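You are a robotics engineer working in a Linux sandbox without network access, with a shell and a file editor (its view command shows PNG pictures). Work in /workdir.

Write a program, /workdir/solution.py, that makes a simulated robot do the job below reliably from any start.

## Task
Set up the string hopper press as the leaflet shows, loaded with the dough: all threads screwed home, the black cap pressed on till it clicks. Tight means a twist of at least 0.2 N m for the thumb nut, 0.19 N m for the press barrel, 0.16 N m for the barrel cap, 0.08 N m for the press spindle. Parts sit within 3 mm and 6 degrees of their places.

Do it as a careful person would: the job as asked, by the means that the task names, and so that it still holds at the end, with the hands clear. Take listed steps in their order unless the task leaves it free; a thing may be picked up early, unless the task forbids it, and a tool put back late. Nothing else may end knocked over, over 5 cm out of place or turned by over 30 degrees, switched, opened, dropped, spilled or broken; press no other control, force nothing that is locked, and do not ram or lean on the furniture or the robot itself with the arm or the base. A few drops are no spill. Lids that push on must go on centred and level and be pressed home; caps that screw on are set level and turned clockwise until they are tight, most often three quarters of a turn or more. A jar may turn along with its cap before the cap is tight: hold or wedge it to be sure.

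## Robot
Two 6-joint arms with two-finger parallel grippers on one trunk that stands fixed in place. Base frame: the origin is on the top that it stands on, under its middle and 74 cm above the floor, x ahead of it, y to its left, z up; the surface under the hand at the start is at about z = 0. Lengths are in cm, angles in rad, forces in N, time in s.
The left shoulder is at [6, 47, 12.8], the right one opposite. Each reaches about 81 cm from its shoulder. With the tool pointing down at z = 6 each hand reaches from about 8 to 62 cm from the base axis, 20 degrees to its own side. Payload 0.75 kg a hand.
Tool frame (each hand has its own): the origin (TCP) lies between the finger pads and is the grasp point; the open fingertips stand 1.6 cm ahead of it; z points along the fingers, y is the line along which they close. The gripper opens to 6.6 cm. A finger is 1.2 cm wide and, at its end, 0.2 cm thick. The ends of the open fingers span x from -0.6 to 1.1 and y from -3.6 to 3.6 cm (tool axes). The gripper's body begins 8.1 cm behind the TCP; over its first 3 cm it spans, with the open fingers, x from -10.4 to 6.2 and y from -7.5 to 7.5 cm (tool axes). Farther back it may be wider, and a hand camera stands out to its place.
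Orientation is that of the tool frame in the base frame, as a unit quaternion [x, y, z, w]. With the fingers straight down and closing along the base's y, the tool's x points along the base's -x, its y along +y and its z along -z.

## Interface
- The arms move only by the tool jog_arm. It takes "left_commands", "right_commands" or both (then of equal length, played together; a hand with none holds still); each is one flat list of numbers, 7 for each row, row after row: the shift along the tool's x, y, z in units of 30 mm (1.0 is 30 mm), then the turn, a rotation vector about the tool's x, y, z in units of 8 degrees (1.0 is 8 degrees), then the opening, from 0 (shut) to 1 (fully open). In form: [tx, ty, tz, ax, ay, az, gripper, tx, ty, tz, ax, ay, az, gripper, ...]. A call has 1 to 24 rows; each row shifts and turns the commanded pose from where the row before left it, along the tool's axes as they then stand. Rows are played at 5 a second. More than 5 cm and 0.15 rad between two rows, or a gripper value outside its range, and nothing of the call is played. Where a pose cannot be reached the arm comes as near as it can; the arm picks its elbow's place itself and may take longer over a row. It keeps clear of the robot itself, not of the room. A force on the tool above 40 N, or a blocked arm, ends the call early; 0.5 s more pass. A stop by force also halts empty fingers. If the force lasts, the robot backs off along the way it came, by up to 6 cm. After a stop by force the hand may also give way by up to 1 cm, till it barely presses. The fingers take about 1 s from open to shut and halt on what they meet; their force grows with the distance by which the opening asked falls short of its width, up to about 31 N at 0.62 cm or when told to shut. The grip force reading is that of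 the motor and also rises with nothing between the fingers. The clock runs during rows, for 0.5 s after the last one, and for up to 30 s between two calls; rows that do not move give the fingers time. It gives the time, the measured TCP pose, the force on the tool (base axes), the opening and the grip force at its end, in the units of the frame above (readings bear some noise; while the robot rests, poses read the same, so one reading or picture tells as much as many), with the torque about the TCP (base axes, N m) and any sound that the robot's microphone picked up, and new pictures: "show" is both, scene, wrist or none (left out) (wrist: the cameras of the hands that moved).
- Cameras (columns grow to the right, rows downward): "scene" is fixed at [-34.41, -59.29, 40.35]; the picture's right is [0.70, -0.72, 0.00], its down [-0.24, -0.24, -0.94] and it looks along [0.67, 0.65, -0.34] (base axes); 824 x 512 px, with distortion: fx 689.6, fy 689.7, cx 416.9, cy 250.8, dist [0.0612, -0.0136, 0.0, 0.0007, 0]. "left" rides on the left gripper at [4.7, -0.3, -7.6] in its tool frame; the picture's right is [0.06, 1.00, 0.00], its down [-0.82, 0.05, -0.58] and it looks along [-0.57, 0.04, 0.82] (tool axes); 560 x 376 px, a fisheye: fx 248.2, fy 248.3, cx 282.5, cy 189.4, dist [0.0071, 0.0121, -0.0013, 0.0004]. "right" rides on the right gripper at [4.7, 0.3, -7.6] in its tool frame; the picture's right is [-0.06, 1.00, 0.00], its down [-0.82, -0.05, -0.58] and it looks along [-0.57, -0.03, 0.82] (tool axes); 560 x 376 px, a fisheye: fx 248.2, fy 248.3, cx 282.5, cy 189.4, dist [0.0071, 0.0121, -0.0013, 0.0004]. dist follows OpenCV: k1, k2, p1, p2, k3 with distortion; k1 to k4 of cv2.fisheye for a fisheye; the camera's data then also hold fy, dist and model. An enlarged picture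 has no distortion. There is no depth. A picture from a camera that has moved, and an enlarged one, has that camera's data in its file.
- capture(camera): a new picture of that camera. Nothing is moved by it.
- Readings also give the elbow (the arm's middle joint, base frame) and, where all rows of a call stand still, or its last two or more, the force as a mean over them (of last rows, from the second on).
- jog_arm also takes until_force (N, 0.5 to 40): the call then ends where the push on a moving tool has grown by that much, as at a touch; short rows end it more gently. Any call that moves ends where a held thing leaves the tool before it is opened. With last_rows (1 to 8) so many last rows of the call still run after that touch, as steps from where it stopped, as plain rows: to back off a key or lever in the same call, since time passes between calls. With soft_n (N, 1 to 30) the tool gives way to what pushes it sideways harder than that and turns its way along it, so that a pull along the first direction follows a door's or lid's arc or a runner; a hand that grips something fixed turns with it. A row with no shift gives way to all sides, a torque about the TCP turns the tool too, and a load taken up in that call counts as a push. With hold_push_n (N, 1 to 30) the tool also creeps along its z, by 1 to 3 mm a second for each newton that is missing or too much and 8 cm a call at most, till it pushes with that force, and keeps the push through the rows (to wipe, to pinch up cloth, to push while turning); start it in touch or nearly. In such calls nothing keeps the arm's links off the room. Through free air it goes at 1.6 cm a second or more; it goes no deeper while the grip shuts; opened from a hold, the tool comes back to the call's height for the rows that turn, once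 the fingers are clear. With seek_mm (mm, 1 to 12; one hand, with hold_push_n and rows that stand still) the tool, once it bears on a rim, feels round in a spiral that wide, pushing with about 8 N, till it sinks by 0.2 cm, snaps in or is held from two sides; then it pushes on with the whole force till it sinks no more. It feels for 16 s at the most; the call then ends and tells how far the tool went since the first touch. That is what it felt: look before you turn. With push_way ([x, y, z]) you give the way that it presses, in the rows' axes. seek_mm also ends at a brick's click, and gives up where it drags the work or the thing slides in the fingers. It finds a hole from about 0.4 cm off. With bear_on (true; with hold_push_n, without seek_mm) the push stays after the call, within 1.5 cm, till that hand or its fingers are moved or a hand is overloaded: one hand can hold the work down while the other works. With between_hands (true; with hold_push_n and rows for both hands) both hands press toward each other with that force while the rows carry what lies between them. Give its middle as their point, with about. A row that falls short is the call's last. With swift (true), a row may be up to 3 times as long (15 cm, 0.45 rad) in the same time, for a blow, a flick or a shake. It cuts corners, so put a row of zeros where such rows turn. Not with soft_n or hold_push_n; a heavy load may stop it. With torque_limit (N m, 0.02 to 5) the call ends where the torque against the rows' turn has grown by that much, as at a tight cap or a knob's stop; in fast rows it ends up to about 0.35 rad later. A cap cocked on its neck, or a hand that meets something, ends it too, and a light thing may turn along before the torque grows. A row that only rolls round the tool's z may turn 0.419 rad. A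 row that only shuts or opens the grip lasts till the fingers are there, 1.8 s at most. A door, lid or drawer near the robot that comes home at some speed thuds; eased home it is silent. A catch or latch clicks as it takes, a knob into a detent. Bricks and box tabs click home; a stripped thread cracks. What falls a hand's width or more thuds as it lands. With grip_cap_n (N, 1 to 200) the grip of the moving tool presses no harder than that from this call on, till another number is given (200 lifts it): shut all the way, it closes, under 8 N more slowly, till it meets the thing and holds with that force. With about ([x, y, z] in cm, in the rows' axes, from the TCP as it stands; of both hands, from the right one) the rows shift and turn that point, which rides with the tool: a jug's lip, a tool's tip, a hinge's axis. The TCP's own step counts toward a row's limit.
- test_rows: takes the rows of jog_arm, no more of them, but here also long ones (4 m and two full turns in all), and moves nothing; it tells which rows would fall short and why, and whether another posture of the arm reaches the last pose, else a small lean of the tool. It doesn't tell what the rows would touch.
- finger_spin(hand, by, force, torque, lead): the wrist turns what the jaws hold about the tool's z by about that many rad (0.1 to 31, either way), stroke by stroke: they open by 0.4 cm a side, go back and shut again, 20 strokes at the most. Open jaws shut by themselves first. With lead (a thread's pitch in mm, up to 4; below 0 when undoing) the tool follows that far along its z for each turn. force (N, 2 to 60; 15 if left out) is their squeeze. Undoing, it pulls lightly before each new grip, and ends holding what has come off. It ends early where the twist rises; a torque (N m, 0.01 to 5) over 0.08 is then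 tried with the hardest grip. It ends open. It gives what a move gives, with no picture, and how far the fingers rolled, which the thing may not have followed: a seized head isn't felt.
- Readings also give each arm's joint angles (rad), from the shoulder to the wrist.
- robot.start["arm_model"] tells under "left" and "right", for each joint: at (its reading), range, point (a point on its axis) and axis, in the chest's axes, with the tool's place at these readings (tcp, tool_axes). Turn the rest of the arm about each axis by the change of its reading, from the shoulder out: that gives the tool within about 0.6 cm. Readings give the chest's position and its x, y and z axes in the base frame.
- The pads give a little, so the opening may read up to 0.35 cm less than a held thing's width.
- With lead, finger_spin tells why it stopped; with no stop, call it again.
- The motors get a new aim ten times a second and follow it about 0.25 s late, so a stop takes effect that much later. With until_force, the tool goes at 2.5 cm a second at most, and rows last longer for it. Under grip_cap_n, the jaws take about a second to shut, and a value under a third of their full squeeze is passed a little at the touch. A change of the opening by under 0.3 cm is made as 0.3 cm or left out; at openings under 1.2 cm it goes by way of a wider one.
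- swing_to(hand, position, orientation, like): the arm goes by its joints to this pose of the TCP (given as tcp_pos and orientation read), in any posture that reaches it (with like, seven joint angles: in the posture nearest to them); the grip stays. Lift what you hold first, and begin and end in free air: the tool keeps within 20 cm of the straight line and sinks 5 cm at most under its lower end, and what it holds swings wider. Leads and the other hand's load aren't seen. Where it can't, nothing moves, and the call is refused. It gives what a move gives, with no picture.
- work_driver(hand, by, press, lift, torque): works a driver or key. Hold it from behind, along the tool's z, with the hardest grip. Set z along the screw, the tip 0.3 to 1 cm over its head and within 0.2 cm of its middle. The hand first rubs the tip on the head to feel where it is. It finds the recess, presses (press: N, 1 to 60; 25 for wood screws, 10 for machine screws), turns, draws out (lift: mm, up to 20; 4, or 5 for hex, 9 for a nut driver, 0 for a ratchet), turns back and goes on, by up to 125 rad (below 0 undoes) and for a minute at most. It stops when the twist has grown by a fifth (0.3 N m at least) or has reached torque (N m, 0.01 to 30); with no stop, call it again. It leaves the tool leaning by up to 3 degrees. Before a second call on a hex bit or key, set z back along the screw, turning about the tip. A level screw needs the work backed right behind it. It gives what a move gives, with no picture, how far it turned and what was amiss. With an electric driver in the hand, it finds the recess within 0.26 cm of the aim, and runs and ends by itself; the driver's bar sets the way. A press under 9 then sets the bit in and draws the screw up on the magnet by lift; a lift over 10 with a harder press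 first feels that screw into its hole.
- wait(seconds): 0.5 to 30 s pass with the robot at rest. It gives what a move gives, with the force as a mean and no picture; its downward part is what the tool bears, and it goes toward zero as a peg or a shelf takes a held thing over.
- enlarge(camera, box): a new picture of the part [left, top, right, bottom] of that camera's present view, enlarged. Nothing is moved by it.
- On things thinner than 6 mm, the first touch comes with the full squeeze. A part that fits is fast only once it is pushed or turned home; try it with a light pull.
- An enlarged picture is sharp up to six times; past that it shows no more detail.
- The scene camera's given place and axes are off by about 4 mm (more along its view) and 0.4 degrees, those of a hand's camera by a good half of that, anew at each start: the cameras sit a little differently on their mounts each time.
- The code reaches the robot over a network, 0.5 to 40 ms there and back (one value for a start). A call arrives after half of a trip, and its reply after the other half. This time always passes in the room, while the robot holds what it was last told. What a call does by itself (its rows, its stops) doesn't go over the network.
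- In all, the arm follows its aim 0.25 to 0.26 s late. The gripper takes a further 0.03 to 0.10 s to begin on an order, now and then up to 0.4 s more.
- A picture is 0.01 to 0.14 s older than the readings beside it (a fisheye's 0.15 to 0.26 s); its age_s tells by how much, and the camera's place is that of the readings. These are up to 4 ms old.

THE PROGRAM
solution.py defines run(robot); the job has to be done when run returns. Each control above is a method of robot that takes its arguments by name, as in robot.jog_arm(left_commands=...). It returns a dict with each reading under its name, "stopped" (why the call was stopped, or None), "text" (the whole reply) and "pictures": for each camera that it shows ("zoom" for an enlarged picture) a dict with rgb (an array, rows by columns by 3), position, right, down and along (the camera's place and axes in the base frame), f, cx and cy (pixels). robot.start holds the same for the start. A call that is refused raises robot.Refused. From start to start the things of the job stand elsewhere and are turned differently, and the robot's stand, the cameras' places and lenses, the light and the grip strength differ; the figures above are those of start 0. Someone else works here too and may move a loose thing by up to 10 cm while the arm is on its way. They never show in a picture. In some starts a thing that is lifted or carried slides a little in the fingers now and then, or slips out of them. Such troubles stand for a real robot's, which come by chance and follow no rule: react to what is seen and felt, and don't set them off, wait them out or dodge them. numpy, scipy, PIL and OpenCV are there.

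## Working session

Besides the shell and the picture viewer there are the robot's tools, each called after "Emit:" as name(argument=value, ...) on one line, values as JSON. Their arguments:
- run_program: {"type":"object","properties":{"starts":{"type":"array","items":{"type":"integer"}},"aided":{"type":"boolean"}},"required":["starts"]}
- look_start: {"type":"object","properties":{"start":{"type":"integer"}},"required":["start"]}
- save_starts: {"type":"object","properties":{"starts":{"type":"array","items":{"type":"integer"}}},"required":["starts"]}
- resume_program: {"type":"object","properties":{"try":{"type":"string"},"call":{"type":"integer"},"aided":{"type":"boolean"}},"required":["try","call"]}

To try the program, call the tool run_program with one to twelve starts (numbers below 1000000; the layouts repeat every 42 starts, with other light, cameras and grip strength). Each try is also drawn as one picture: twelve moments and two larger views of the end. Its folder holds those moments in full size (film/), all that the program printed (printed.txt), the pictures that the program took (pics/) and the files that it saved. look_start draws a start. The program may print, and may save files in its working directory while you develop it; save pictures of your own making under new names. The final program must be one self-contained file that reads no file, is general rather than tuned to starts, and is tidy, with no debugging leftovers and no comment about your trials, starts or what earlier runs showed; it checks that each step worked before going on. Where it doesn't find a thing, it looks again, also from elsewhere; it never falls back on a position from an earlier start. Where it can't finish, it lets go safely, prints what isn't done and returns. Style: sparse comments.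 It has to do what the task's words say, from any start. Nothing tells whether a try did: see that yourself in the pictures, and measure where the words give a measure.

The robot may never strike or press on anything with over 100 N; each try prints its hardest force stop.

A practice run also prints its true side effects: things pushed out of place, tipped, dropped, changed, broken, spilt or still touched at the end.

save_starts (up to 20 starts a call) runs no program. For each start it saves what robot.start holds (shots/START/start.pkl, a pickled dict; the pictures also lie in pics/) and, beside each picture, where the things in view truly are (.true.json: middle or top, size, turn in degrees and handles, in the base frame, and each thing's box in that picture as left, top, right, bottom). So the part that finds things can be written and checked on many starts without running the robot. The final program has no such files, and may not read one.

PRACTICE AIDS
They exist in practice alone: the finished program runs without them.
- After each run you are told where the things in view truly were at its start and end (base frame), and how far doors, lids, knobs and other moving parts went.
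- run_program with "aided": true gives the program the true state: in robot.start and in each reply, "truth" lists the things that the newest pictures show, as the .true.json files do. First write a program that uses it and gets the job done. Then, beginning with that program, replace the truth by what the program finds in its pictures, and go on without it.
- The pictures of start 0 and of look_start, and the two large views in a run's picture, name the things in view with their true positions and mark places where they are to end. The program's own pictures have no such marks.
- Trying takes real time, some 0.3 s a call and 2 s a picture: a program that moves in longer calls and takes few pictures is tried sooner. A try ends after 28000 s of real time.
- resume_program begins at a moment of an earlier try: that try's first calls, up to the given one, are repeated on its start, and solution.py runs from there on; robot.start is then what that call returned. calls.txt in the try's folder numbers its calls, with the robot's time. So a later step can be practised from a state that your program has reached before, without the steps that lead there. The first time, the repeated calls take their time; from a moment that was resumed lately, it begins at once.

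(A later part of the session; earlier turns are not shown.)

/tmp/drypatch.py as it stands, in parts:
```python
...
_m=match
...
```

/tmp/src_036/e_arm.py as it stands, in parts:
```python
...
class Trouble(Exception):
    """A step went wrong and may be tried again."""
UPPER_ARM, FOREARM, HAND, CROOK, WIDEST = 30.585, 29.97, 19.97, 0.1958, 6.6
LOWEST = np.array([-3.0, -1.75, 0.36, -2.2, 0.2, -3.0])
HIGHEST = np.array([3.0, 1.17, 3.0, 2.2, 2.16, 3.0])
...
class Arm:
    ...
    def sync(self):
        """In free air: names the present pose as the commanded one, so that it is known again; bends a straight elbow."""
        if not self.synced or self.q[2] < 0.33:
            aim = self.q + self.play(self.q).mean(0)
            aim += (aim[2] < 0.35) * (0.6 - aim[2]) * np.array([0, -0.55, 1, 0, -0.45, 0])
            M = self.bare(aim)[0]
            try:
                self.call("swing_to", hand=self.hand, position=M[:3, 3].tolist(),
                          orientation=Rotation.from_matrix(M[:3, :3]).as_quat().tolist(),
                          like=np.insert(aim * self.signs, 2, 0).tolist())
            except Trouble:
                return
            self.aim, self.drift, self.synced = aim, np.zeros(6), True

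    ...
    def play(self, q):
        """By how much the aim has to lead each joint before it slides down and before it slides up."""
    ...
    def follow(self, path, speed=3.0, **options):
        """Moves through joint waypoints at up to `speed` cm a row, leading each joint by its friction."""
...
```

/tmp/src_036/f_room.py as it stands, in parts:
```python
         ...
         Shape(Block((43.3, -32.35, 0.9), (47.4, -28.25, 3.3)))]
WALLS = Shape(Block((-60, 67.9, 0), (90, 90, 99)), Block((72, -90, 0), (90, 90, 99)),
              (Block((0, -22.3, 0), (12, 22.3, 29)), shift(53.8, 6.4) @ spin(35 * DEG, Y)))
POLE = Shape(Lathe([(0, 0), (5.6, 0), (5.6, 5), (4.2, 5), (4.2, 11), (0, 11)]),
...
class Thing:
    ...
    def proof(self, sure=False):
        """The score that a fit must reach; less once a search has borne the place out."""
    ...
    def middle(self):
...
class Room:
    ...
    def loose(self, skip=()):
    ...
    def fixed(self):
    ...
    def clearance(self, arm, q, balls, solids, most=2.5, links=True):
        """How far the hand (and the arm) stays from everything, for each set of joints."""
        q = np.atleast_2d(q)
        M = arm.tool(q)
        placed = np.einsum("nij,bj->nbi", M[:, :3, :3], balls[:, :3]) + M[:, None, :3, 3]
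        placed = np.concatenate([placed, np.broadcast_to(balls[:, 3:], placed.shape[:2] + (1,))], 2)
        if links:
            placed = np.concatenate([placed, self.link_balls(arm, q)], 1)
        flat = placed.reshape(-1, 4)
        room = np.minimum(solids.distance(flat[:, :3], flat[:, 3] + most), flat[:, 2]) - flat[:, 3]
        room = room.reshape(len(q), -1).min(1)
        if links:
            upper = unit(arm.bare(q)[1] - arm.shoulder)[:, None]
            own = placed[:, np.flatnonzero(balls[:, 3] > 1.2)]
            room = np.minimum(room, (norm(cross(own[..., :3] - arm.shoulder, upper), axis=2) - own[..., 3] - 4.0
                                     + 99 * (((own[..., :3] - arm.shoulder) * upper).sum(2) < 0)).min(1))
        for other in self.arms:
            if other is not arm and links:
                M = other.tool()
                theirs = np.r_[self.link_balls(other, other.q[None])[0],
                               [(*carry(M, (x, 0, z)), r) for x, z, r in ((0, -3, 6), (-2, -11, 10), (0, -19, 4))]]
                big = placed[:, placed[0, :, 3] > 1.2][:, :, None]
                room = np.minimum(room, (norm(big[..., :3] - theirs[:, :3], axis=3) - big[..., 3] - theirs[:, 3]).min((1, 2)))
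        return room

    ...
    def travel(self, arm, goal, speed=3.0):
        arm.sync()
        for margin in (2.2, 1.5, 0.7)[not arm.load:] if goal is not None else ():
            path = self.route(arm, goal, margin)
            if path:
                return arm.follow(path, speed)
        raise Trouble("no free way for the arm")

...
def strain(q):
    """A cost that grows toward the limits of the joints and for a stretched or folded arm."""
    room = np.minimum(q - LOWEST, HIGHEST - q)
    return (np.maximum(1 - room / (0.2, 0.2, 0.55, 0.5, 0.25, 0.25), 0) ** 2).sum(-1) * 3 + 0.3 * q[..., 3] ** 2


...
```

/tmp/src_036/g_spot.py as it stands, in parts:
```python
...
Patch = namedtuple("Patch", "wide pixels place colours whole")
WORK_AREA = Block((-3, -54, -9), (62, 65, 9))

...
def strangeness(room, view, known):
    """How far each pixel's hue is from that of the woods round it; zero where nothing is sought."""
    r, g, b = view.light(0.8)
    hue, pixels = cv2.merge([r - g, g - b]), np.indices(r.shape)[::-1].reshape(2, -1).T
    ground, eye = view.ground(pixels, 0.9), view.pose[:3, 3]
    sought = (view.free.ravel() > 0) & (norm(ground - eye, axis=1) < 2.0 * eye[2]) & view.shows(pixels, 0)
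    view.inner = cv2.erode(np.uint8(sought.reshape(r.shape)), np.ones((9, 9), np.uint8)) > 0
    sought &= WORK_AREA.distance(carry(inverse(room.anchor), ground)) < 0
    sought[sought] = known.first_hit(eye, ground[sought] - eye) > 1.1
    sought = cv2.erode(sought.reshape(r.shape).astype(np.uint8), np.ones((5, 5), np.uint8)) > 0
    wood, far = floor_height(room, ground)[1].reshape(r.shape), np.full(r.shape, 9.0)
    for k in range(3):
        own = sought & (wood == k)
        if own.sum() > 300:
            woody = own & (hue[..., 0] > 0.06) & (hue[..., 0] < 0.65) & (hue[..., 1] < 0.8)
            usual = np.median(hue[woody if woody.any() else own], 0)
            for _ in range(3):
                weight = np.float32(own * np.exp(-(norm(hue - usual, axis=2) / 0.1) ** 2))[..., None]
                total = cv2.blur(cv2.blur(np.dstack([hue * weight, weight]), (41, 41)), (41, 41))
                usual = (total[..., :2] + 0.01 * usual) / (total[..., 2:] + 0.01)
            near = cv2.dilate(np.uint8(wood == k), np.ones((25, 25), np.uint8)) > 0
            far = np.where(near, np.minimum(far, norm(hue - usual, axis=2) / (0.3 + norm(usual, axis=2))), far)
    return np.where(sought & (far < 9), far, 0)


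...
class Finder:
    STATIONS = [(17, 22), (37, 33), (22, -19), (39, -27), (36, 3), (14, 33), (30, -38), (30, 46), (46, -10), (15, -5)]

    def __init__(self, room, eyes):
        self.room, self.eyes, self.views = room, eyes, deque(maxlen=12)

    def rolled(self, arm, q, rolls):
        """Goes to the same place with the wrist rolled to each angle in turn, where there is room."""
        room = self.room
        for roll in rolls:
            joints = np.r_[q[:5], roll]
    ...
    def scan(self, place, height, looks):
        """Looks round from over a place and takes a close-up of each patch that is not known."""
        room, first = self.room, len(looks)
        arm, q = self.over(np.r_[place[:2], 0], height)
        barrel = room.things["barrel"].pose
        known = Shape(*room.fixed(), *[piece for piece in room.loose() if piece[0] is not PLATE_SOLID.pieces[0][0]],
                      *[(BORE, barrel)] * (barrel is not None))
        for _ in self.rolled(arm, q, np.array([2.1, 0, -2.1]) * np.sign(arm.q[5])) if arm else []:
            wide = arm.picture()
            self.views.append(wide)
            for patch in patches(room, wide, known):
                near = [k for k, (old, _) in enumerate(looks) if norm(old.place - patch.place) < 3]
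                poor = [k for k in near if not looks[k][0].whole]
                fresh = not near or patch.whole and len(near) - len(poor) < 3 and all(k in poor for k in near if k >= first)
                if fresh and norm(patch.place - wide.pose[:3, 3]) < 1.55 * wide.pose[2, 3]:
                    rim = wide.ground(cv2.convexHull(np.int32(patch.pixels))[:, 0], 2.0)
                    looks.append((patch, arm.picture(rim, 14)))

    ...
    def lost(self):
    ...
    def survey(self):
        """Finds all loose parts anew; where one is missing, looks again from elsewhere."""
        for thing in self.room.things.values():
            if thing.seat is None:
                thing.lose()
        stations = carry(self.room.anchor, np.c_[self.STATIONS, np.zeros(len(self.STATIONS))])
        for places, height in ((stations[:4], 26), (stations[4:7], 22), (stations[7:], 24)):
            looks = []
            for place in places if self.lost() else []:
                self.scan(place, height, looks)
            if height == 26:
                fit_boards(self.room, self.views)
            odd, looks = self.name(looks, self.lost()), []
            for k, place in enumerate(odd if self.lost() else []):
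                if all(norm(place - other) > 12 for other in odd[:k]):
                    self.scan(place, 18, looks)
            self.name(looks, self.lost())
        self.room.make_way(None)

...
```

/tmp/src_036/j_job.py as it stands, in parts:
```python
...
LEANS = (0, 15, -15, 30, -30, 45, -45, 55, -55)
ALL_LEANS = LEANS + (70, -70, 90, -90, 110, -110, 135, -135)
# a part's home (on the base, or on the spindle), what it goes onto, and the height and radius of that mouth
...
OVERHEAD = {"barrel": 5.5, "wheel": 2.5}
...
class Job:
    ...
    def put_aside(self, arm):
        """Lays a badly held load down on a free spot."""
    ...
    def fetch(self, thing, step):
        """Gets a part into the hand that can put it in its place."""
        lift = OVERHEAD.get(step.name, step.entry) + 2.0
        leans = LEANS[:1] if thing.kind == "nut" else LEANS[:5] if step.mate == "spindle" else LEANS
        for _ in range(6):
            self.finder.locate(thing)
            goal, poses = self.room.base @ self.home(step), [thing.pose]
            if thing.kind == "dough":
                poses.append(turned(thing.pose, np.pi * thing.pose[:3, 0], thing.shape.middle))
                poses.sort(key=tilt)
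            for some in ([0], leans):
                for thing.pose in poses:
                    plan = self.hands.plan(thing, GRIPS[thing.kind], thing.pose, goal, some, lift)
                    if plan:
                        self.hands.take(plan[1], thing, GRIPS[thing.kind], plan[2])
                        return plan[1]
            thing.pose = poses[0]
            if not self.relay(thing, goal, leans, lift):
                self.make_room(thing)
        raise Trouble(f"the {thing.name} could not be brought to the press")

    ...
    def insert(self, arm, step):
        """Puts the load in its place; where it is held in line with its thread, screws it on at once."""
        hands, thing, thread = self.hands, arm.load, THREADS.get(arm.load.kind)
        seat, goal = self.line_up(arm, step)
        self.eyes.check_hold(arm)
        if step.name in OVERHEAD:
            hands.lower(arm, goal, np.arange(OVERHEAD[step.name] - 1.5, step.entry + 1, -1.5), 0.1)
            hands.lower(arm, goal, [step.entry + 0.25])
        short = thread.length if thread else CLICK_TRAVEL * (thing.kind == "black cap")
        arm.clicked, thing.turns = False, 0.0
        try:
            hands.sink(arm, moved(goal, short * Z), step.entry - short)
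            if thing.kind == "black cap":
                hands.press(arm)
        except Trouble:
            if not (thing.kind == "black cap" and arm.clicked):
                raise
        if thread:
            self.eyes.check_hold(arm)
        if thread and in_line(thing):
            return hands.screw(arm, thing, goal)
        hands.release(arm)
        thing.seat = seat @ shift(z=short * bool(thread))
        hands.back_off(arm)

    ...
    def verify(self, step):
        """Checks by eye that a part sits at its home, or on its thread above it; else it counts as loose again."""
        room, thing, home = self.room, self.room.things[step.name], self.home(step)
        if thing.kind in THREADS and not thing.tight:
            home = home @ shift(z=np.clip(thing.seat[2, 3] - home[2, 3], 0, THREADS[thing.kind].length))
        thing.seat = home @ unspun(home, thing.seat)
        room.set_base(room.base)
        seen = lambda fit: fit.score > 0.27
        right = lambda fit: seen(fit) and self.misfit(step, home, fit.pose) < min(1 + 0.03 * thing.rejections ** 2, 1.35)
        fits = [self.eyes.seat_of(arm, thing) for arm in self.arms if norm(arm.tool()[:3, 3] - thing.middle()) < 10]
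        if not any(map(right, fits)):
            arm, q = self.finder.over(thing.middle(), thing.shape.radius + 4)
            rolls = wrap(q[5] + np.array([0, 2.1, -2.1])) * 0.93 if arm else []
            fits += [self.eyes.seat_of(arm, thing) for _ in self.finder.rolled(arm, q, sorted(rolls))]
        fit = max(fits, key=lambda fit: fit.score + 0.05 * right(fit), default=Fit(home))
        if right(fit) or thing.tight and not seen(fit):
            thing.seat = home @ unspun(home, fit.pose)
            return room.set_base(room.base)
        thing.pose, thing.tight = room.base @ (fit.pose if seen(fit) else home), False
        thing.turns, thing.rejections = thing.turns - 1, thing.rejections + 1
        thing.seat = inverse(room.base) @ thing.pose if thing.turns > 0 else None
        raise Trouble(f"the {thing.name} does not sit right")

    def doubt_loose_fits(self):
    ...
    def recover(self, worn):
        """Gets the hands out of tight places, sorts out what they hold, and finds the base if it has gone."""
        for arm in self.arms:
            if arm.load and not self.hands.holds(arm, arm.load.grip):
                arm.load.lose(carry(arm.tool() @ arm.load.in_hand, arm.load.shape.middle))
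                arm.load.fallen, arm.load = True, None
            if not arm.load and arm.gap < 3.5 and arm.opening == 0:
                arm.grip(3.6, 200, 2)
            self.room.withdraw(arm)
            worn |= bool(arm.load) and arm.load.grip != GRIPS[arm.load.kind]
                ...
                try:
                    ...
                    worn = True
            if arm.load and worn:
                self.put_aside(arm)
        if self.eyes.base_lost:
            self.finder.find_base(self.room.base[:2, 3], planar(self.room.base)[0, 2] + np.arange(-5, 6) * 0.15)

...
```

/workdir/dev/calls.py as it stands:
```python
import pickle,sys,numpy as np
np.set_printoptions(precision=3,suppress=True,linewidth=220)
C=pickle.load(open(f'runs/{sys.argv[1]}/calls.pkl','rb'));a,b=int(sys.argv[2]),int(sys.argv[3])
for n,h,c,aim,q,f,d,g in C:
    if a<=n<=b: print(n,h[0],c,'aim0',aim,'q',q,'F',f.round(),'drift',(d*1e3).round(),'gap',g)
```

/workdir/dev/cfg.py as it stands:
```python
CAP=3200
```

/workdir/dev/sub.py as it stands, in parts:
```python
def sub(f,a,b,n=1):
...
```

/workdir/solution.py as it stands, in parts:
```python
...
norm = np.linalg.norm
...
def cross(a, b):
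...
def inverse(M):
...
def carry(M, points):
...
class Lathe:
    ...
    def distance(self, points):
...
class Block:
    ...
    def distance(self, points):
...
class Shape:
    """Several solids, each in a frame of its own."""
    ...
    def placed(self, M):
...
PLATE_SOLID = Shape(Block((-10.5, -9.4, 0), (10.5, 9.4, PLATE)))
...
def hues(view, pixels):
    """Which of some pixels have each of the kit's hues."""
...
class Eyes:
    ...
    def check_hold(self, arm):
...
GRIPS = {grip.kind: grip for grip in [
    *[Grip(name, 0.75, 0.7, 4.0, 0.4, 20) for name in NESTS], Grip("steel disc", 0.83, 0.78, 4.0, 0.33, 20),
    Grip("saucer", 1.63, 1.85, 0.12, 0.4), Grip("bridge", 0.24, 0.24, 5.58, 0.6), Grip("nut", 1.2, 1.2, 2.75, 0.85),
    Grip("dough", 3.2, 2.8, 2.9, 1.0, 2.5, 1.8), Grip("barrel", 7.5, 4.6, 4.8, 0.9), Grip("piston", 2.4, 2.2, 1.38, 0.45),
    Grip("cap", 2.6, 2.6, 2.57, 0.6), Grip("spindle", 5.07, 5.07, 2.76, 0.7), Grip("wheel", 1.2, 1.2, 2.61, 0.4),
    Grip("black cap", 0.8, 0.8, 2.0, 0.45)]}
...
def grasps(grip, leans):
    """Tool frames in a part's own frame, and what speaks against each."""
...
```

View /tmp/m.png

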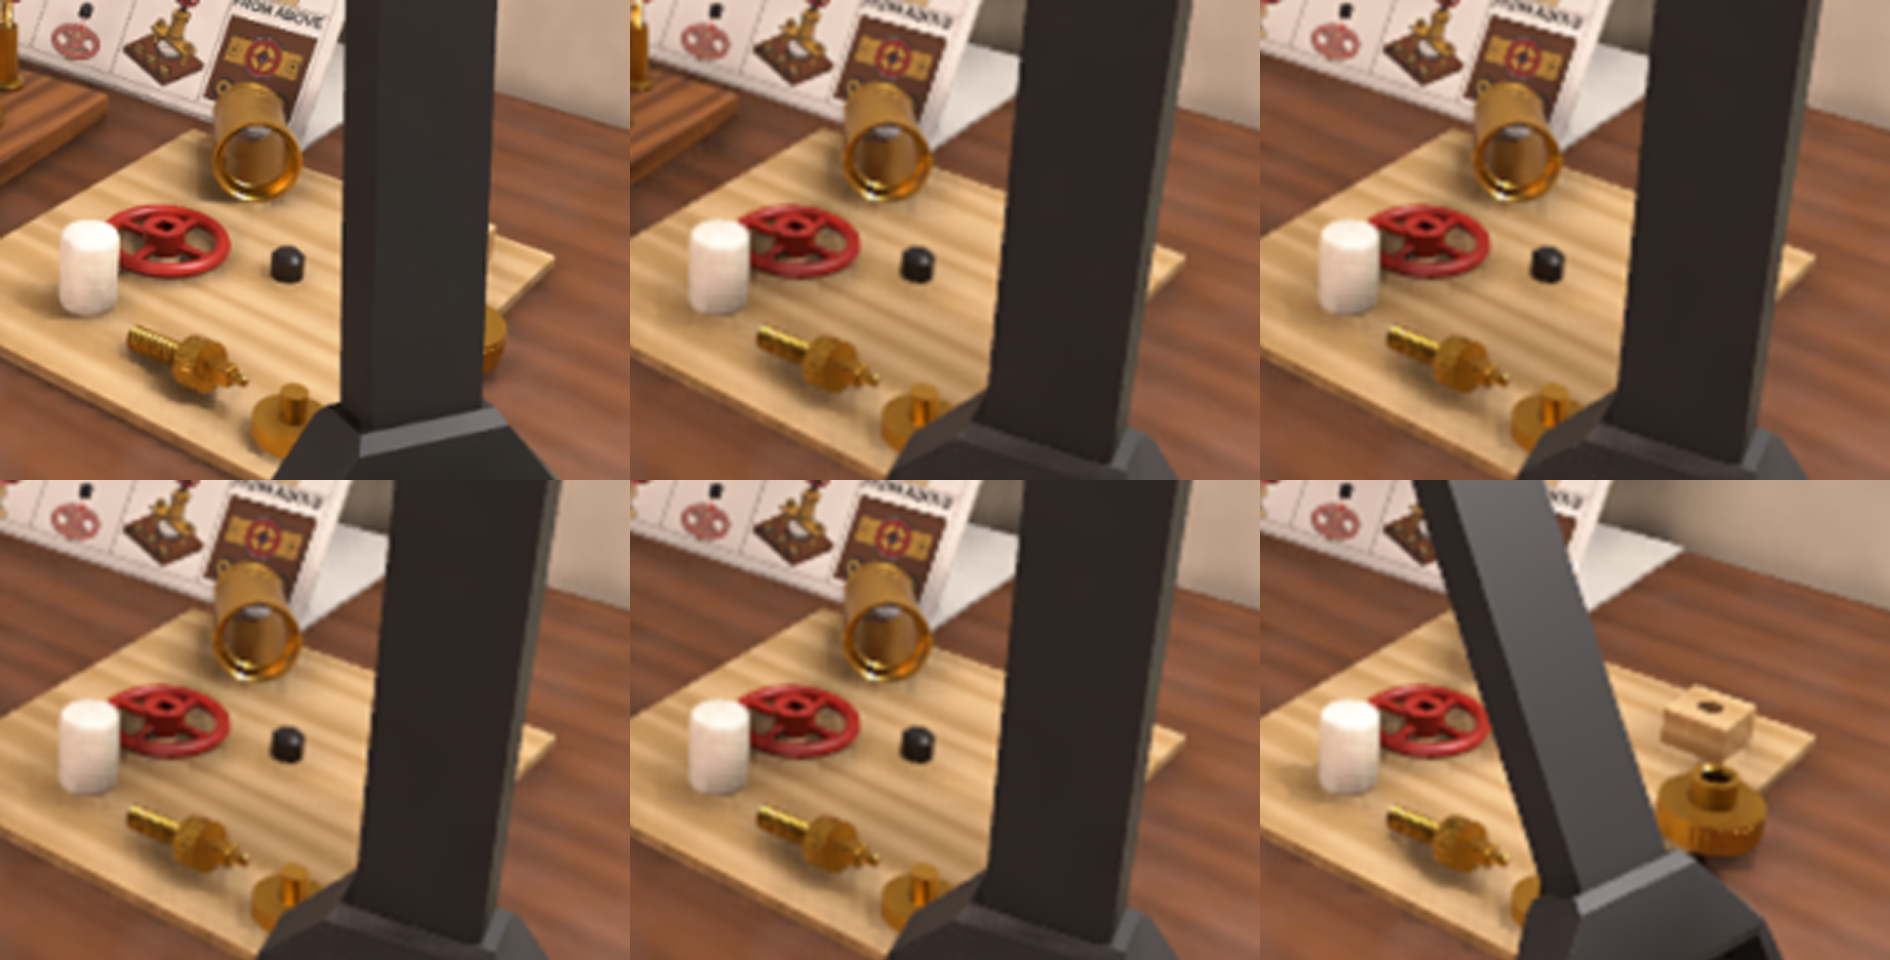

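```bash
cd /workdir && ls runs/036_start53/pics | grep png | awk -F_ '$1>=984 && $1<=1060' | sort -n | tr '\n' ' '; python - <<'E'
import cv2,numpy as np,glob,os
fs=[f for f in glob.glob('runs/036_start53/pics/*.png') if 984<=int(os.path.basename(f).split('_')[0])<=1052 and ('right' in f or int(os.path.basename(f).split('_')[0])>1040)]
fs.sort(key=lambda f:int(os.path.basename(f).split('_')[0]))
ims=[cv2.putText(cv2.resize(cv2.imread(f),(560,376)),os.path.basename(f),(5,20),0,.7,(255,255,255),2) for f in fs][:6]
ims+= [ims[0]*0]*(6-len(ims))
cv2.imwrite('/tmp/m.png',np.vstack([np.hstack(ims[:3]),np.hstack(ims[3:])]))
E
```

```text
990_left.png 991_zoom.png 999_zoom.png 1003_zoom.png 1009_zoom.png 1016_zoom.png 1019_right.png 1020_zoom.png 1021_zoom.png 1032_zoom.png 1039_right.png 1040_zoom.png 1044_zoom.png 1048_zoom.png 1053_zoom.png 
```

View /tmp/m.png

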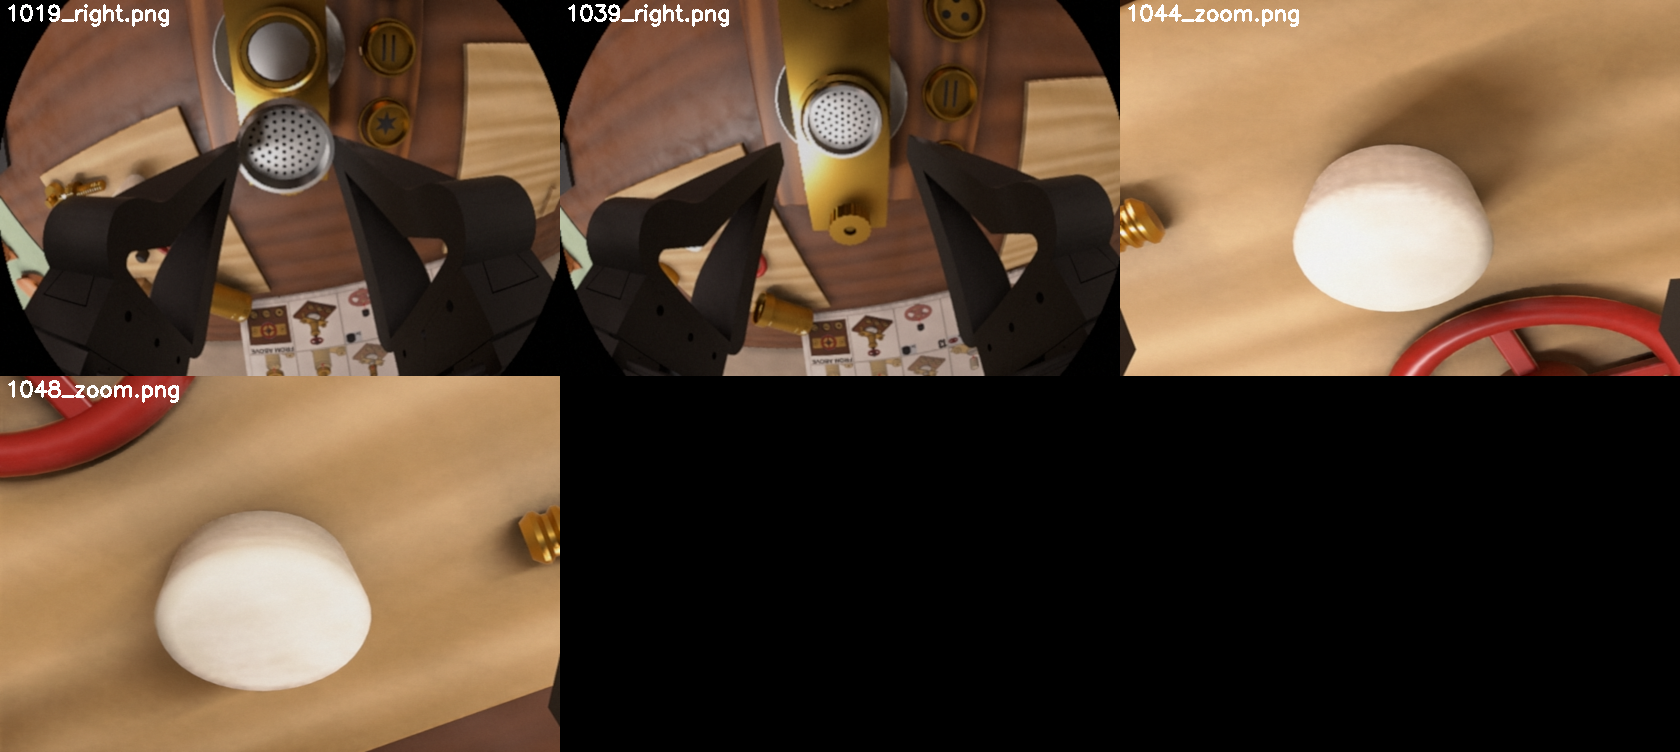

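```bash
cd /workdir && ls runs/036_start53/pics | grep png | awk -F_ '$1>=1050 && $1<=1115' | sort -n | tr '\n' ' '; python - <<'E'
import cv2,numpy as np,glob,os
num=lambda f:int(os.path.basename(f).split('_')[0])
fs=[f for f in glob.glob('runs/036_start53/pics/*.png') if 1050<=num(f)<=1112 and ('right' in f or num(f)>1094)]
fs.sort(key=num)
ims=[cv2.putText(cv2.resize(cv2.imread(f),(560,376)),os.path.basename(f),(5,20),0,.7,(255,255,255),2) for f in fs][:6]
ims+= [ims[0]*0]*(6-len(ims))
cv2.imwrite('/tmp/m.png',np.vstack([np.hstack(ims[:3]),np.hstack(ims[3:])]))
E
sed -n '1036,1052p' runs/036_start53/calls.txt | cut -c1-150; python dev/calls.py 036_start53 1040 1048
```

```text
1053_zoom.png 1065_zoom.png 1068_right.png 1069_zoom.png 1070_zoom.png 1083_zoom.png 1094_right.png 1095_zoom.png 1099_zoom.png 1103_zoom.png 1107_right.png 1108_zoom.png 1111_right.png 1114_right.png 1036 1116.9 s jog_arm
1037 1119.1 s jog_arm
1038 1119.8 s jog_arm
1039 1119.8 s capture
1040 1120.0 s enlarge
1041 1121.5 s jog_arm
1042 1125.3 s jog_arm
1043 1126.0 s jog_arm
1044 1126.0 s enlarge
1045 1131.3 s jog_arm
1046 1132.1 s jog_arm
1047 1132.8 s jog_arm
1048 1132.8 s enlarge
1049 1137.8 s jog_arm
1050 1139.7 s jog_arm
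1051 1140.4 s jog_arm
1052 1140.4 s capture
```

View /tmp/m.png

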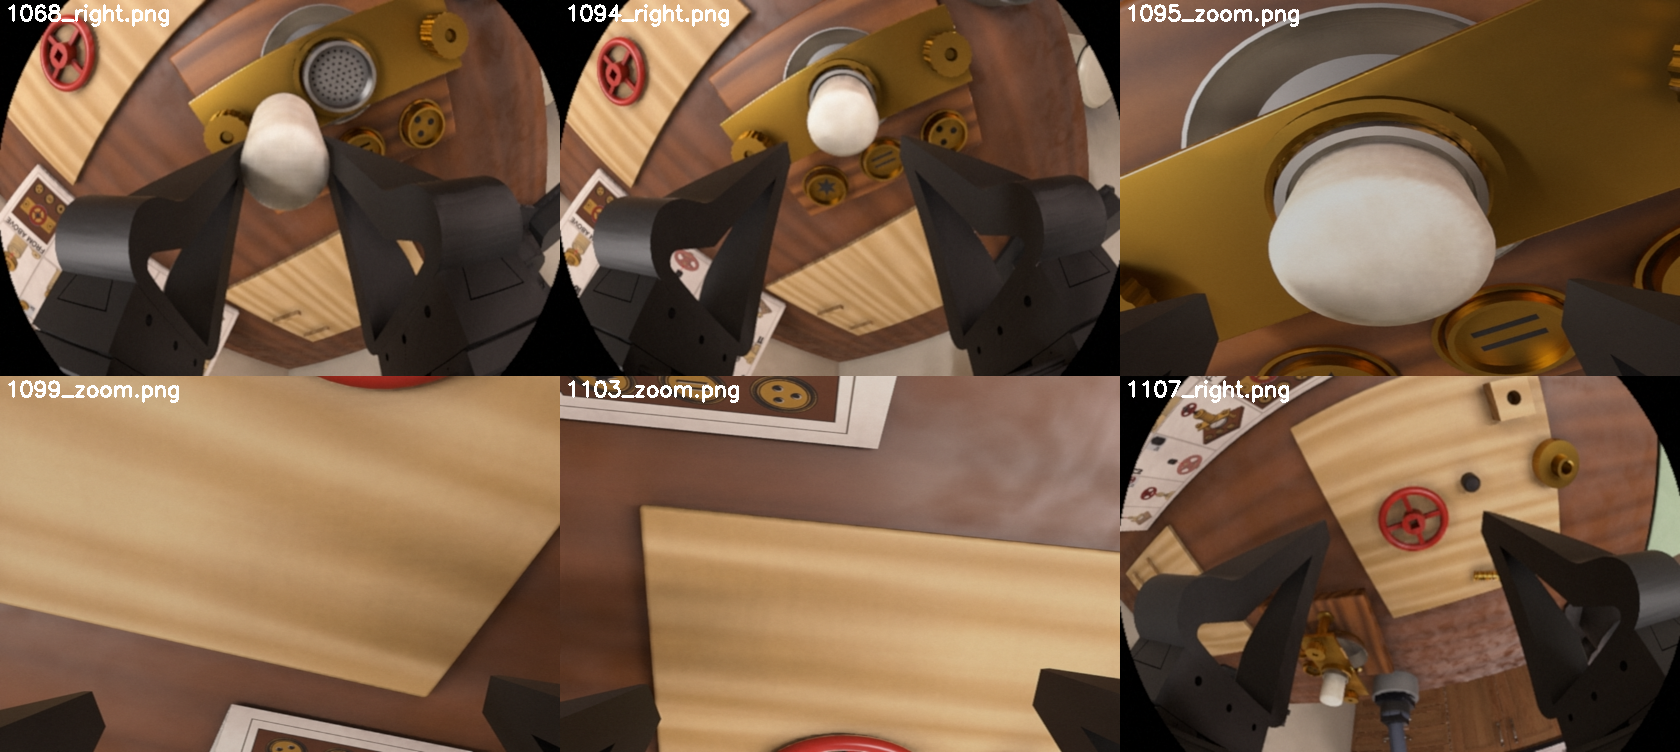

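```bash
cd /workdir && python - <<'E'
import sys;sys.path.insert(0,'dev')
from sub import sub
f='src/e_arm.py'
sub(f,'''        if not self.synced or self.q[2] < 0.33:
            aim = self.q + self.play(self.q).mean(0)
            aim += (aim[2] < 0.35) * (0.6 - aim[2]) * np.array([0, -0.55, 1, 0, -0.45, 0])
''','''        if not self.synced or self.q[2] < 0.33 or abs(self.drift).max() > 0.02:
            aim = self.q + self.play(self.q).mean(0)
            if self.q[2] < 0.33:
                # with the wrist at its limit, the elbow can only bend upward
                aim[[1, 2, 4]] = aim[1] + aim[2] - 0.45, 0.45, 2.19
''')
sub(f,'LOWEST = np.array([-3.0, -1.75, 0.36,','LOWEST = np.array([-3.0, -1.75, 0.48,')
f='src/f_room.py'
sub(f,'''            own = placed[:, np.flatnonzero(balls[:, 3] > 1.2)]
            room = np.minimum(room, (norm(cross(own[..., :3] - arm.shoulder, upper), axis=2) - own[..., 3] - 4.0
                                     + 99 * (((own[..., :3] - arm.shoulder) * upper).sum(2) < 0)).min(1))
''','''            own = placed[:, np.flatnonzero(balls[:, 3] > 1.2)] - np.r_[arm.shoulder, 0]
            along = np.clip((own[..., :3] * upper).sum(2, keepdims=True), 0, UPPER_ARM)
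            room = np.minimum(room, (norm(own[..., :3] - along * upper, axis=2) - own[..., 3] - 4.0).min(1))
''')
sub(f,'(0.2, 0.2, 0.55, 0.5, 0.25, 0.25)','(0.2, 0.2, 0.43, 0.5, 0.25, 0.25)')
sub(f,'''WALLS = Shape(Block((-60, 67.9, 0), (90, 90, 99)), Block((72, -90, 0), (90, 90, 99)),
''','''BACK_WALL = Block((74.8, -90, 0), (90, 90, 99))
WALLS = Shape(Block((-60, 67.9, 0), (90, 90, 99)), BACK_WALL,
''')
sub(f,'''                return arm.follow(path, speed)
''','''                return arm.follow(path, min(speed, 1.5) if arm.load and arm.q[1] > 0.6 else speed)
''')
f='src/g_spot.py'
sub(f,'WORK_AREA = Block((-3, -54, -9), (62, 65, 9))','WORK_AREA = Block((-3, -54, -9), (84, 65, 9))')
sub(f,'''    sought &= WORK_AREA.distance(carry(inverse(room.anchor), ground)) < 0
''','''    local, farthest = carry(inverse(room.anchor), ground), carry(inverse(room.anchor), eye)[0] > 46
    # the back of the table is searched only from near by, and in front of the wall only for brass
    sought &= (WORK_AREA.distance(local) < 0) & ((local[:, 0] < 62) | farthest & ((local[:, 0] < 73) | hues(view, pixels)["brass"]))
''')
sub(f,'''    STATIONS = [(17, 22), (37, 33), (22, -19), (39, -27), (36, 3), (14, 33), (30, -38), (30, 46), (46, -10), (15, -5)]
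''','''    # heights to look from, and the places to look down on from there
    STATIONS = {26: [(17, 22), (37, 33), (22, -19), (39, -27)], 22: [(36, 3), (14, 33), (30, -38)],
                24: [(30, 46), (46, -10), (15, -5)], 18: [(66, -33), (66, 47), (50, -46), (8, -25), (8, 25)]}
''')
sub(f,'''        known = Shape(*room.fixed(), *[piece for piece in room.loose() if piece[0] is not PLATE_SOLID.pieces[0][0]],
''','''        known = Shape(*[piece for piece in room.fixed() + room.loose() if piece[0] not in (BACK_WALL, PLATE_SOLID.pieces[0][0])],
''')
sub(f,'''        stations = carry(self.room.anchor, np.c_[self.STATIONS, np.zeros(len(self.STATIONS))])
        for places, height in ((stations[:4], 26), (stations[4:7], 22), (stations[7:], 24)):
            looks = []
            for place in places if self.lost() else []:
                self.scan(place, height, looks)
''','''        for height, places in self.STATIONS.items():
            looks = []
            for place in places if self.lost() else []:
                self.scan(carry(self.room.anchor, (*place, 0)), height, looks)
''')
f='src/j_job.py'
sub(f,'''ALL_LEANS =''','''# leaning the other way, the camera would see the dough end on
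LEANS_FOR = {"nut": LEANS[:1], "dough": LEANS[::2], "wheel": LEANS[:5], "black cap": LEANS[:5]}
ALL_LEANS =''')
sub(f,'''        lift = OVERHEAD.get(step.name, step.entry) + 2.0
        leans = LEANS[:1] if thing.kind == "nut" else LEANS[:5] if step.mate == "spindle" else LEANS
''','''        lift, leans = OVERHEAD.get(step.name, step.entry) + 2.0, LEANS_FOR.get(thing.kind, LEANS)
''')
sub(f,'''            if thing.kind == "dough":
                poses.append(''','''            if thing.rejections and norm(thing.middle() - carry(goal, thing.shape.middle)) > 3:
                thing.rejections, thing.fallen, thing.last = 0, True, goal[:3, 3]
                raise Trouble(f"the {thing.name} has come off the press")
            if thing.kind == "dough":
                poses.append(''')
sub(f,'''        if thread:
            self.eyes.check_hold(arm)''','''        if thread or thing.kind == "dough":
            self.eyes.check_hold(arm)''')
sub(f,"seen = lambda fit: fit.score > 0.27","seen = lambda fit: fit.score > max(thing.proof(), 0.27)")
sub(f,'''            if arm.load and worn:
                self.put_aside(arm)
''','''            if arm.load and worn:
                self.put_aside(arm)
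                self.doubt_loose_fits()
''')
E
python build.py dev/aid.py dev/cfg.py; python - <<'E'
import sys;sys.path.insert(0,'/workdir')
import solution as S,numpy as np
np.set_printoptions(precision=2,suppress=True)
for lean in (45,-45):
    F=S.grasps(S.GRIPS['dough'],[lean])[0][0];print(lean,S.carry(F,(4.7,0,-7.6)))
print(S.LEANS[::2])
E
sed -n 1,60p dev/dry.py; cat dev/all.sh
```

```text
2842 lines
45 [ 2.69  0.   11.63]
-45 [-8.83  0.    5.49]
(0, -15, -30, -45, -55)
import sys;sys.path.insert(0,'/workdir/dev')
from fake import *
os.makedirs('/tmp/w',exist_ok=True);os.chdir('/tmp/w')
for f in sorted(glob.glob('/workdir/src/*.py')): exec(compile(open(f).read(),f,'exec'))
for f in ['dev/aid.py','dev/drypatch.py']+sys.argv[2:]: exec(compile(open('/workdir/'+f).read(),f,'exec'))
for n in map(int,sys.argv[1].split(',')):
    LOG=open(f'/tmp/w/log{n}.txt','w',buffering=1);TRUTH.clear()
    r=Fake(n);t=time.time();run(r);print('start',n,'sim',round(r.t),'calls',r.calls,'pics',r.pictures,'cpu',round(time.time()-t,1),flush=True)
cd /workdir; L=${1:-0,1,2,3,4,5,6,7,8,9}; M=${2:-10,11,12,13,14,15,16,17,18,19}
python dev/dry.py $L > /tmp/d1.txt & python dev/dry.py $M > /tmp/d2.txt; wait
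for n in $(echo $L,$M | tr , ' '); do grep -E -B1 "relay|TROUBLE|GAVE|Error|invented|station|study views" /tmp/w/log$n.txt | grep -v "^--" | sed "s/^ *[0-9]* #[0-9]* //; s/ cpu.*//; s/SAVED //" | cut -c1-70 | uniq | head -7 | tr '\n' '|' | sed "s/^./$n: &/; s/|$/\n/"; done
```

```bash
cd /workdir && time bash dev/all.sh; cat /tmp/d1.txt /tmp/d2.txt | grep -v "^start" | head; python dev/dry.py 46; tail -3 /tmp/w/log46.txt
```

```text
0: TROUBLE all the input array dimensions except for the concatenation ax|    res = self.concatenate(tuple(objs), axis=axis)|ValueError: all the input array dimensions except for the concatenatio||TROUBLE all the input array dimensions except for the concatenation ax|    res = self.concatenate(tuple(objs), axis=axis)|ValueError: all the input array dimensions except for the concatenatio
1: TROUBLE all the input array dimensions except for the concatenation ax|    res = self.concatenate(tuple(objs), axis=axis)|ValueError: all the input array dimensions except for the concatenatio||TROUBLE all the input array dimensions except for the concatenation ax|    res = self.concatenate(tuple(objs), axis=axis)|ValueError: all the input array dimensions except for the concatenatio
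2: TROUBLE all the input array dimensions except for the concatenation ax|    res = self.concatenate(tuple(objs), axis=axis)|ValueError: all the input array dimensions except for the concatenatio||TROUBLE all the input array dimensions except for the concatenation ax|    res = self.concatenate(tuple(objs), axis=axis)|ValueError: all the input array dimensions except for the concatenatio
3: TROUBLE all the input array dimensions except for the concatenation ax|    res = self.concatenate(tuple(objs), axis=axis)|ValueError: all the input array dimensions except for the concatenatio||TROUBLE all the input array dimensions except for the concatenation ax|    res = self.concatenate(tuple(objs), axis=axis)|ValueError: all the input array dimensions except for the concatenatio
4: TROUBLE all the input array dimensions except for the concatenation ax|    res = self.concatenate(tuple(objs), axis=axis)|ValueError: all the input array dimensions except for the concatenatio||TROUBLE all the input array dimensions except for the concatenation ax|    res = self.concatenate(tuple(objs), axis=axis)|ValueError: all the input array dimensions except for the concatenatio
5: TROUBLE all the input array dimensions except for the concatenation ax|    res = self.concatenate(tuple(objs), axis=axis)|ValueError: all the input array dimensions except for the concatenatio||TROUBLE all the input array dimensions except for the concatenation ax|    res = self.concatenate(tuple(objs), axis=axis)|ValueError: all the input array dimensions except for the concatenatio
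6: TROUBLE all the input array dimensions except for the concatenation ax|    res = self.concatenate(tuple(objs), axis=axis)|ValueError: all the input array dimensions except for the concatenatio||TROUBLE all the input array dimensions except for the concatenation ax|    res = self.concatenate(tuple(objs), axis=axis)|ValueError: all the input array dimensions except for the concatenatio
7: TROUBLE all the input array dimensions except for the concatenation ax|    res = self.concatenate(tuple(objs), axis=axis)|ValueError: all the input array dimensions except for the concatenatio||TROUBLE all the input array dimensions except for the concatenation ax|    res = self.concatenate(tuple(objs), axis=axis)|ValueError: all the input array dimensions except for the concatenatio
8: TROUBLE all the input array dimensions except for the concatenation ax|    res = self.concatenate(tuple(objs), axis=axis)|ValueError: all the input array dimensions except for the concatenatio||TROUBLE all the input array dimensions except for the concatenation ax|    res = self.concatenate(tuple(objs), axis=axis)|ValueError: all the input array dimensions except for the concatenatio
9: TROUBLE all the input array dimensions except for the concatenation ax|    res = self.concatenate(tuple(objs), axis=axis)|ValueError: all the input array dimensions except for the concatenatio||TROUBLE all the input array dimensions except for the concatenation ax|    res = self.concatenate(tuple(objs), axis=axis)|ValueError: all the input array dimensions except for the concatenatio
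10: TROUBLE all the input array dimensions except for the concatenation ax|    res = self.concatenate(tuple(objs), axis=axis)|ValueError: all the input array dimensions except for the concatenatio||TROUBLE all the input array dimensions except for the concatenation ax|    res = self.concatenate(tuple(objs), axis=axis)|ValueError: all the input array dimensions except for the concatenatio
11: TROUBLE all the input array dimensions except for the concatenation ax|    res = self.concatenate(tuple(objs), axis=axis)|ValueError: all the input array dimensions except for the concatenatio||TROUBLE all the input array dimensions except for the concatenation ax|    res = self.concatenate(tuple(objs), axis=axis)|ValueError: all the input array dimensions except for the concatenatio
12: TROUBLE all the input array dimensions except for the concatenation ax|    res = self.concatenate(tuple(objs), axis=axis)|ValueError: all the input array dimensions except for the concatenatio||TROUBLE all the input array dimensions except for the concatenation ax|    res = self.concatenate(tuple(objs), axis=axis)|ValueError: all the input array dimensions except for the concatenatio
13: TROUBLE all the input array dimensions except for the concatenation ax|    res = self.concatenate(tuple(objs), axis=axis)|ValueError: all the input array dimensions except for the concatenatio||TROUBLE all the input array dimensions except for the concatenation ax|    res = self.concatenate(tuple(objs), axis=axis)|ValueError: all the input array dimensions except for the concatenatio
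14: TROUBLE all the input array dimensions except for the concatenation ax|    res = self.concatenate(tuple(objs), axis=axis)|ValueError: all the input array dimensions except for the concatenatio||TROUBLE all the input array dimensions except for the concatenation ax|    res = self.concatenate(tuple(objs), axis=axis)|ValueError: all the input array dimensions except for the concatenatio
15: TROUBLE all the input array dimensions except for the concatenation ax|    res = self.concatenate(tuple(objs), axis=axis)|ValueError: all the input array dimensions except for the concatenatio||TROUBLE all the input array dimensions except for the concatenation ax|    res = self.concatenate(tuple(objs), axis=axis)|ValueError: all the input array dimensions except for the concatenatio
16: TROUBLE all the input array dimensions except for the concatenation ax|    res = self.concatenate(tuple(objs), axis=axis)|ValueError: all the input array dimensions except for the concatenatio||TROUBLE all the input array dimensions except for the concatenation ax|    res = self.concatenate(tuple(objs), axis=axis)|ValueError: all the input array dimensions except for the concatenatio
17: TROUBLE all the input array dimensions except for the concatenation ax|    res = self.concatenate(tuple(objs), axis=axis)|ValueError: all the input array dimensions except for the concatenatio||TROUBLE all the input array dimensions except for the concatenation ax|    res = self.concatenate(tuple(objs), axis=axis)|ValueError: all the input array dimensions except for the concatenatio
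18: TROUBLE all the input array dimensions except for the concatenation ax|    res = self.concatenate(tuple(objs), axis=axis)|ValueError: all the input array dimensions except for the concatenatio||TROUBLE all the input array dimensions except for the concatenation ax|    res = self.concatenate(tuple(objs), axis=axis)|ValueError: all the input array dimensions except for the concatenatio
19: TROUBLE all the input array dimensions except for the concatenation ax|    res = self.concatenate(tuple(objs), axis=axis)|ValueError: all the input array dimensions except for the concatenatio||TROUBLE all the input array dimensions except for the concatenation ax|    res = self.concatenate(tuple(objs), axis=axis)|ValueError: all the input array dimensions except for the concatenatio
crash
crash
crash
crash
crash
crash
crash
crash
crash
crash
crash
start 46 sim 292 calls 156 pics 42 cpu 2.4
    res = self.concatenate(tuple(objs), axis=axis)
ValueError: all the input array dimensions except for the concatenation axis must match exactly, but along dimension 0, the array at index 0 has size 1 and the array at index 1 has size 4

real	0m25.951s
user	0m50.079s
sys	0m0.359s
```

```bash
cd /workdir && grep -A25 "TROUBLE" /tmp/w/log46.txt | head -32; cat dev/drypatch.py | head -40
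```

```text
   99 #54 TROUBLE all the input array dimensions except for the concatenation axis must match exactly, but along dimension 0, th EXCEPTION Traceback (most recent call last):
  File "/workdir/src/j_job.py", line 395, in persist
    return action()
  File "/workdir/src/j_job.py", line 83, in get_bearings
    self.finder.survey()
    ~~~~~~~~~~~~~~~~~~^^
  File "dev/drypatch.py", line 24, in _survey
    res = self.concatenate(tuple(objs), axis=axis)
ValueError: all the input array dimensions except for the concatenation axis must match exactly, but along dimension 0, the array at index 0 has size 1 and the array at index 1 has size 4

  195 #105 TROUBLE all the input array dimensions except for the concatenation axis must match exactly, but along dimension 0, th EXCEPTION Traceback (most recent call last):
  File "/workdir/src/j_job.py", line 395, in persist
    return action()
  File "/workdir/src/j_job.py", line 83, in get_bearings
    self.finder.survey()
    ~~~~~~~~~~~~~~~~~~^^
  File "dev/drypatch.py", line 24, in _survey
    res = self.concatenate(tuple(objs), axis=axis)
ValueError: all the input array dimensions except for the concatenation axis must match exactly, but along dimension 0, the array at index 0 has size 1 and the array at index 1 has size 4

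  292 #156 TROUBLE all the input array dimensions except for the concatenation axis must match exactly, but along dimension 0, th EXCEPTION Traceback (most recent call last):
  File "/workdir/src/j_job.py", line 395, in persist
    return action()
  File "/workdir/src/j_job.py", line 83, in get_bearings
    self.finder.survey()
    ~~~~~~~~~~~~~~~~~~^^
  File "dev/drypatch.py", line 24, in _survey
    res = self.concatenate(tuple(objs), axis=axis)
ValueError: all the input array dimensions except for the concatenation axis must match exactly, but along dimension 0, the array at index 0 has size 1 and the array at index 1 has size 4
DUMP=False
def match(views,shape,guesses,*a,**k): return Fit(guesses[0],.9,200,np.eye(6)*100)
def refine(views,shape,pose,*a,**k): return Fit(pose,.9,200,np.eye(6)*100)
_note=note
def note(what,arm,*a):
    if what in('TROUBLE','relay'): _note(what,arm,*a)
Arm.sight_fingers=lambda s:True
Sightings.add=lambda s,v,f,anew=False:setattr(s,'last',f.pose)
Sightings.solve=lambda s:s.last
def true_pose(t):
    k=KINDS[t['name']];R=turn(Z*t['yaw']*DEG)
    if k=='base': return frame(R,[*t['centre'][:2],0])
    c=np.array(t['centre'],float)
    if t['tilt']>45: return frame(R@turn(X*t['tilt']*DEG),c-R@turn(X*t['tilt']*DEG)@SHAPES[k].middle)
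    return frame(R,c-R@SHAPES[k].middle)
def _fb(s,near,yaws): s.room.set_base(true_pose(TRUTH['base'][0]));return []
Finder.find_base=_fb
def find_boards(views): return shift(*np.round((np.array(TRUTH['bridge'][0]['centre'][:2])-(46,37.5))/5)*5)
def _survey(s):
    for t in s.room.things.values():
        L=TRUTH.get(t.kind)
        if L: t.pose=true_pose(L[-1 if 'second' in t.name else 0]) if len(L)>('second' in t.name) else None
        if t.pose is None: t.pose=s.room.anchor@shift(30+5*('second' in t.name),30,.9);log('invented',t.name)
    for p in carry(s.room.anchor,np.c_[s.STATIONS,np.zeros(len(s.STATIONS))])[:4]:
        arm,q=s.over(p,26)
        n=len(list(s.rolled(arm,q,np.array([2.1,0,-2.1])*np.sign(arm.q[5])))) if arm else 0
        if n<3: log('station',p,'rolls',n)
Finder.survey=_survey
def tinted(fit,*a): return fit
def polish(views,shape,fit,*a): return fit
CAP=1e9
def proposals(room,views,*a):
    if len(views)<2: log('study views',len(views))
    return []
def _look(s,t,last):
    if t.pose is not None: yield False
Finder.leads=_look
_g=Arm.grip
def _grip(s,gap,force=None,rows=1):
    if gap==0:
```

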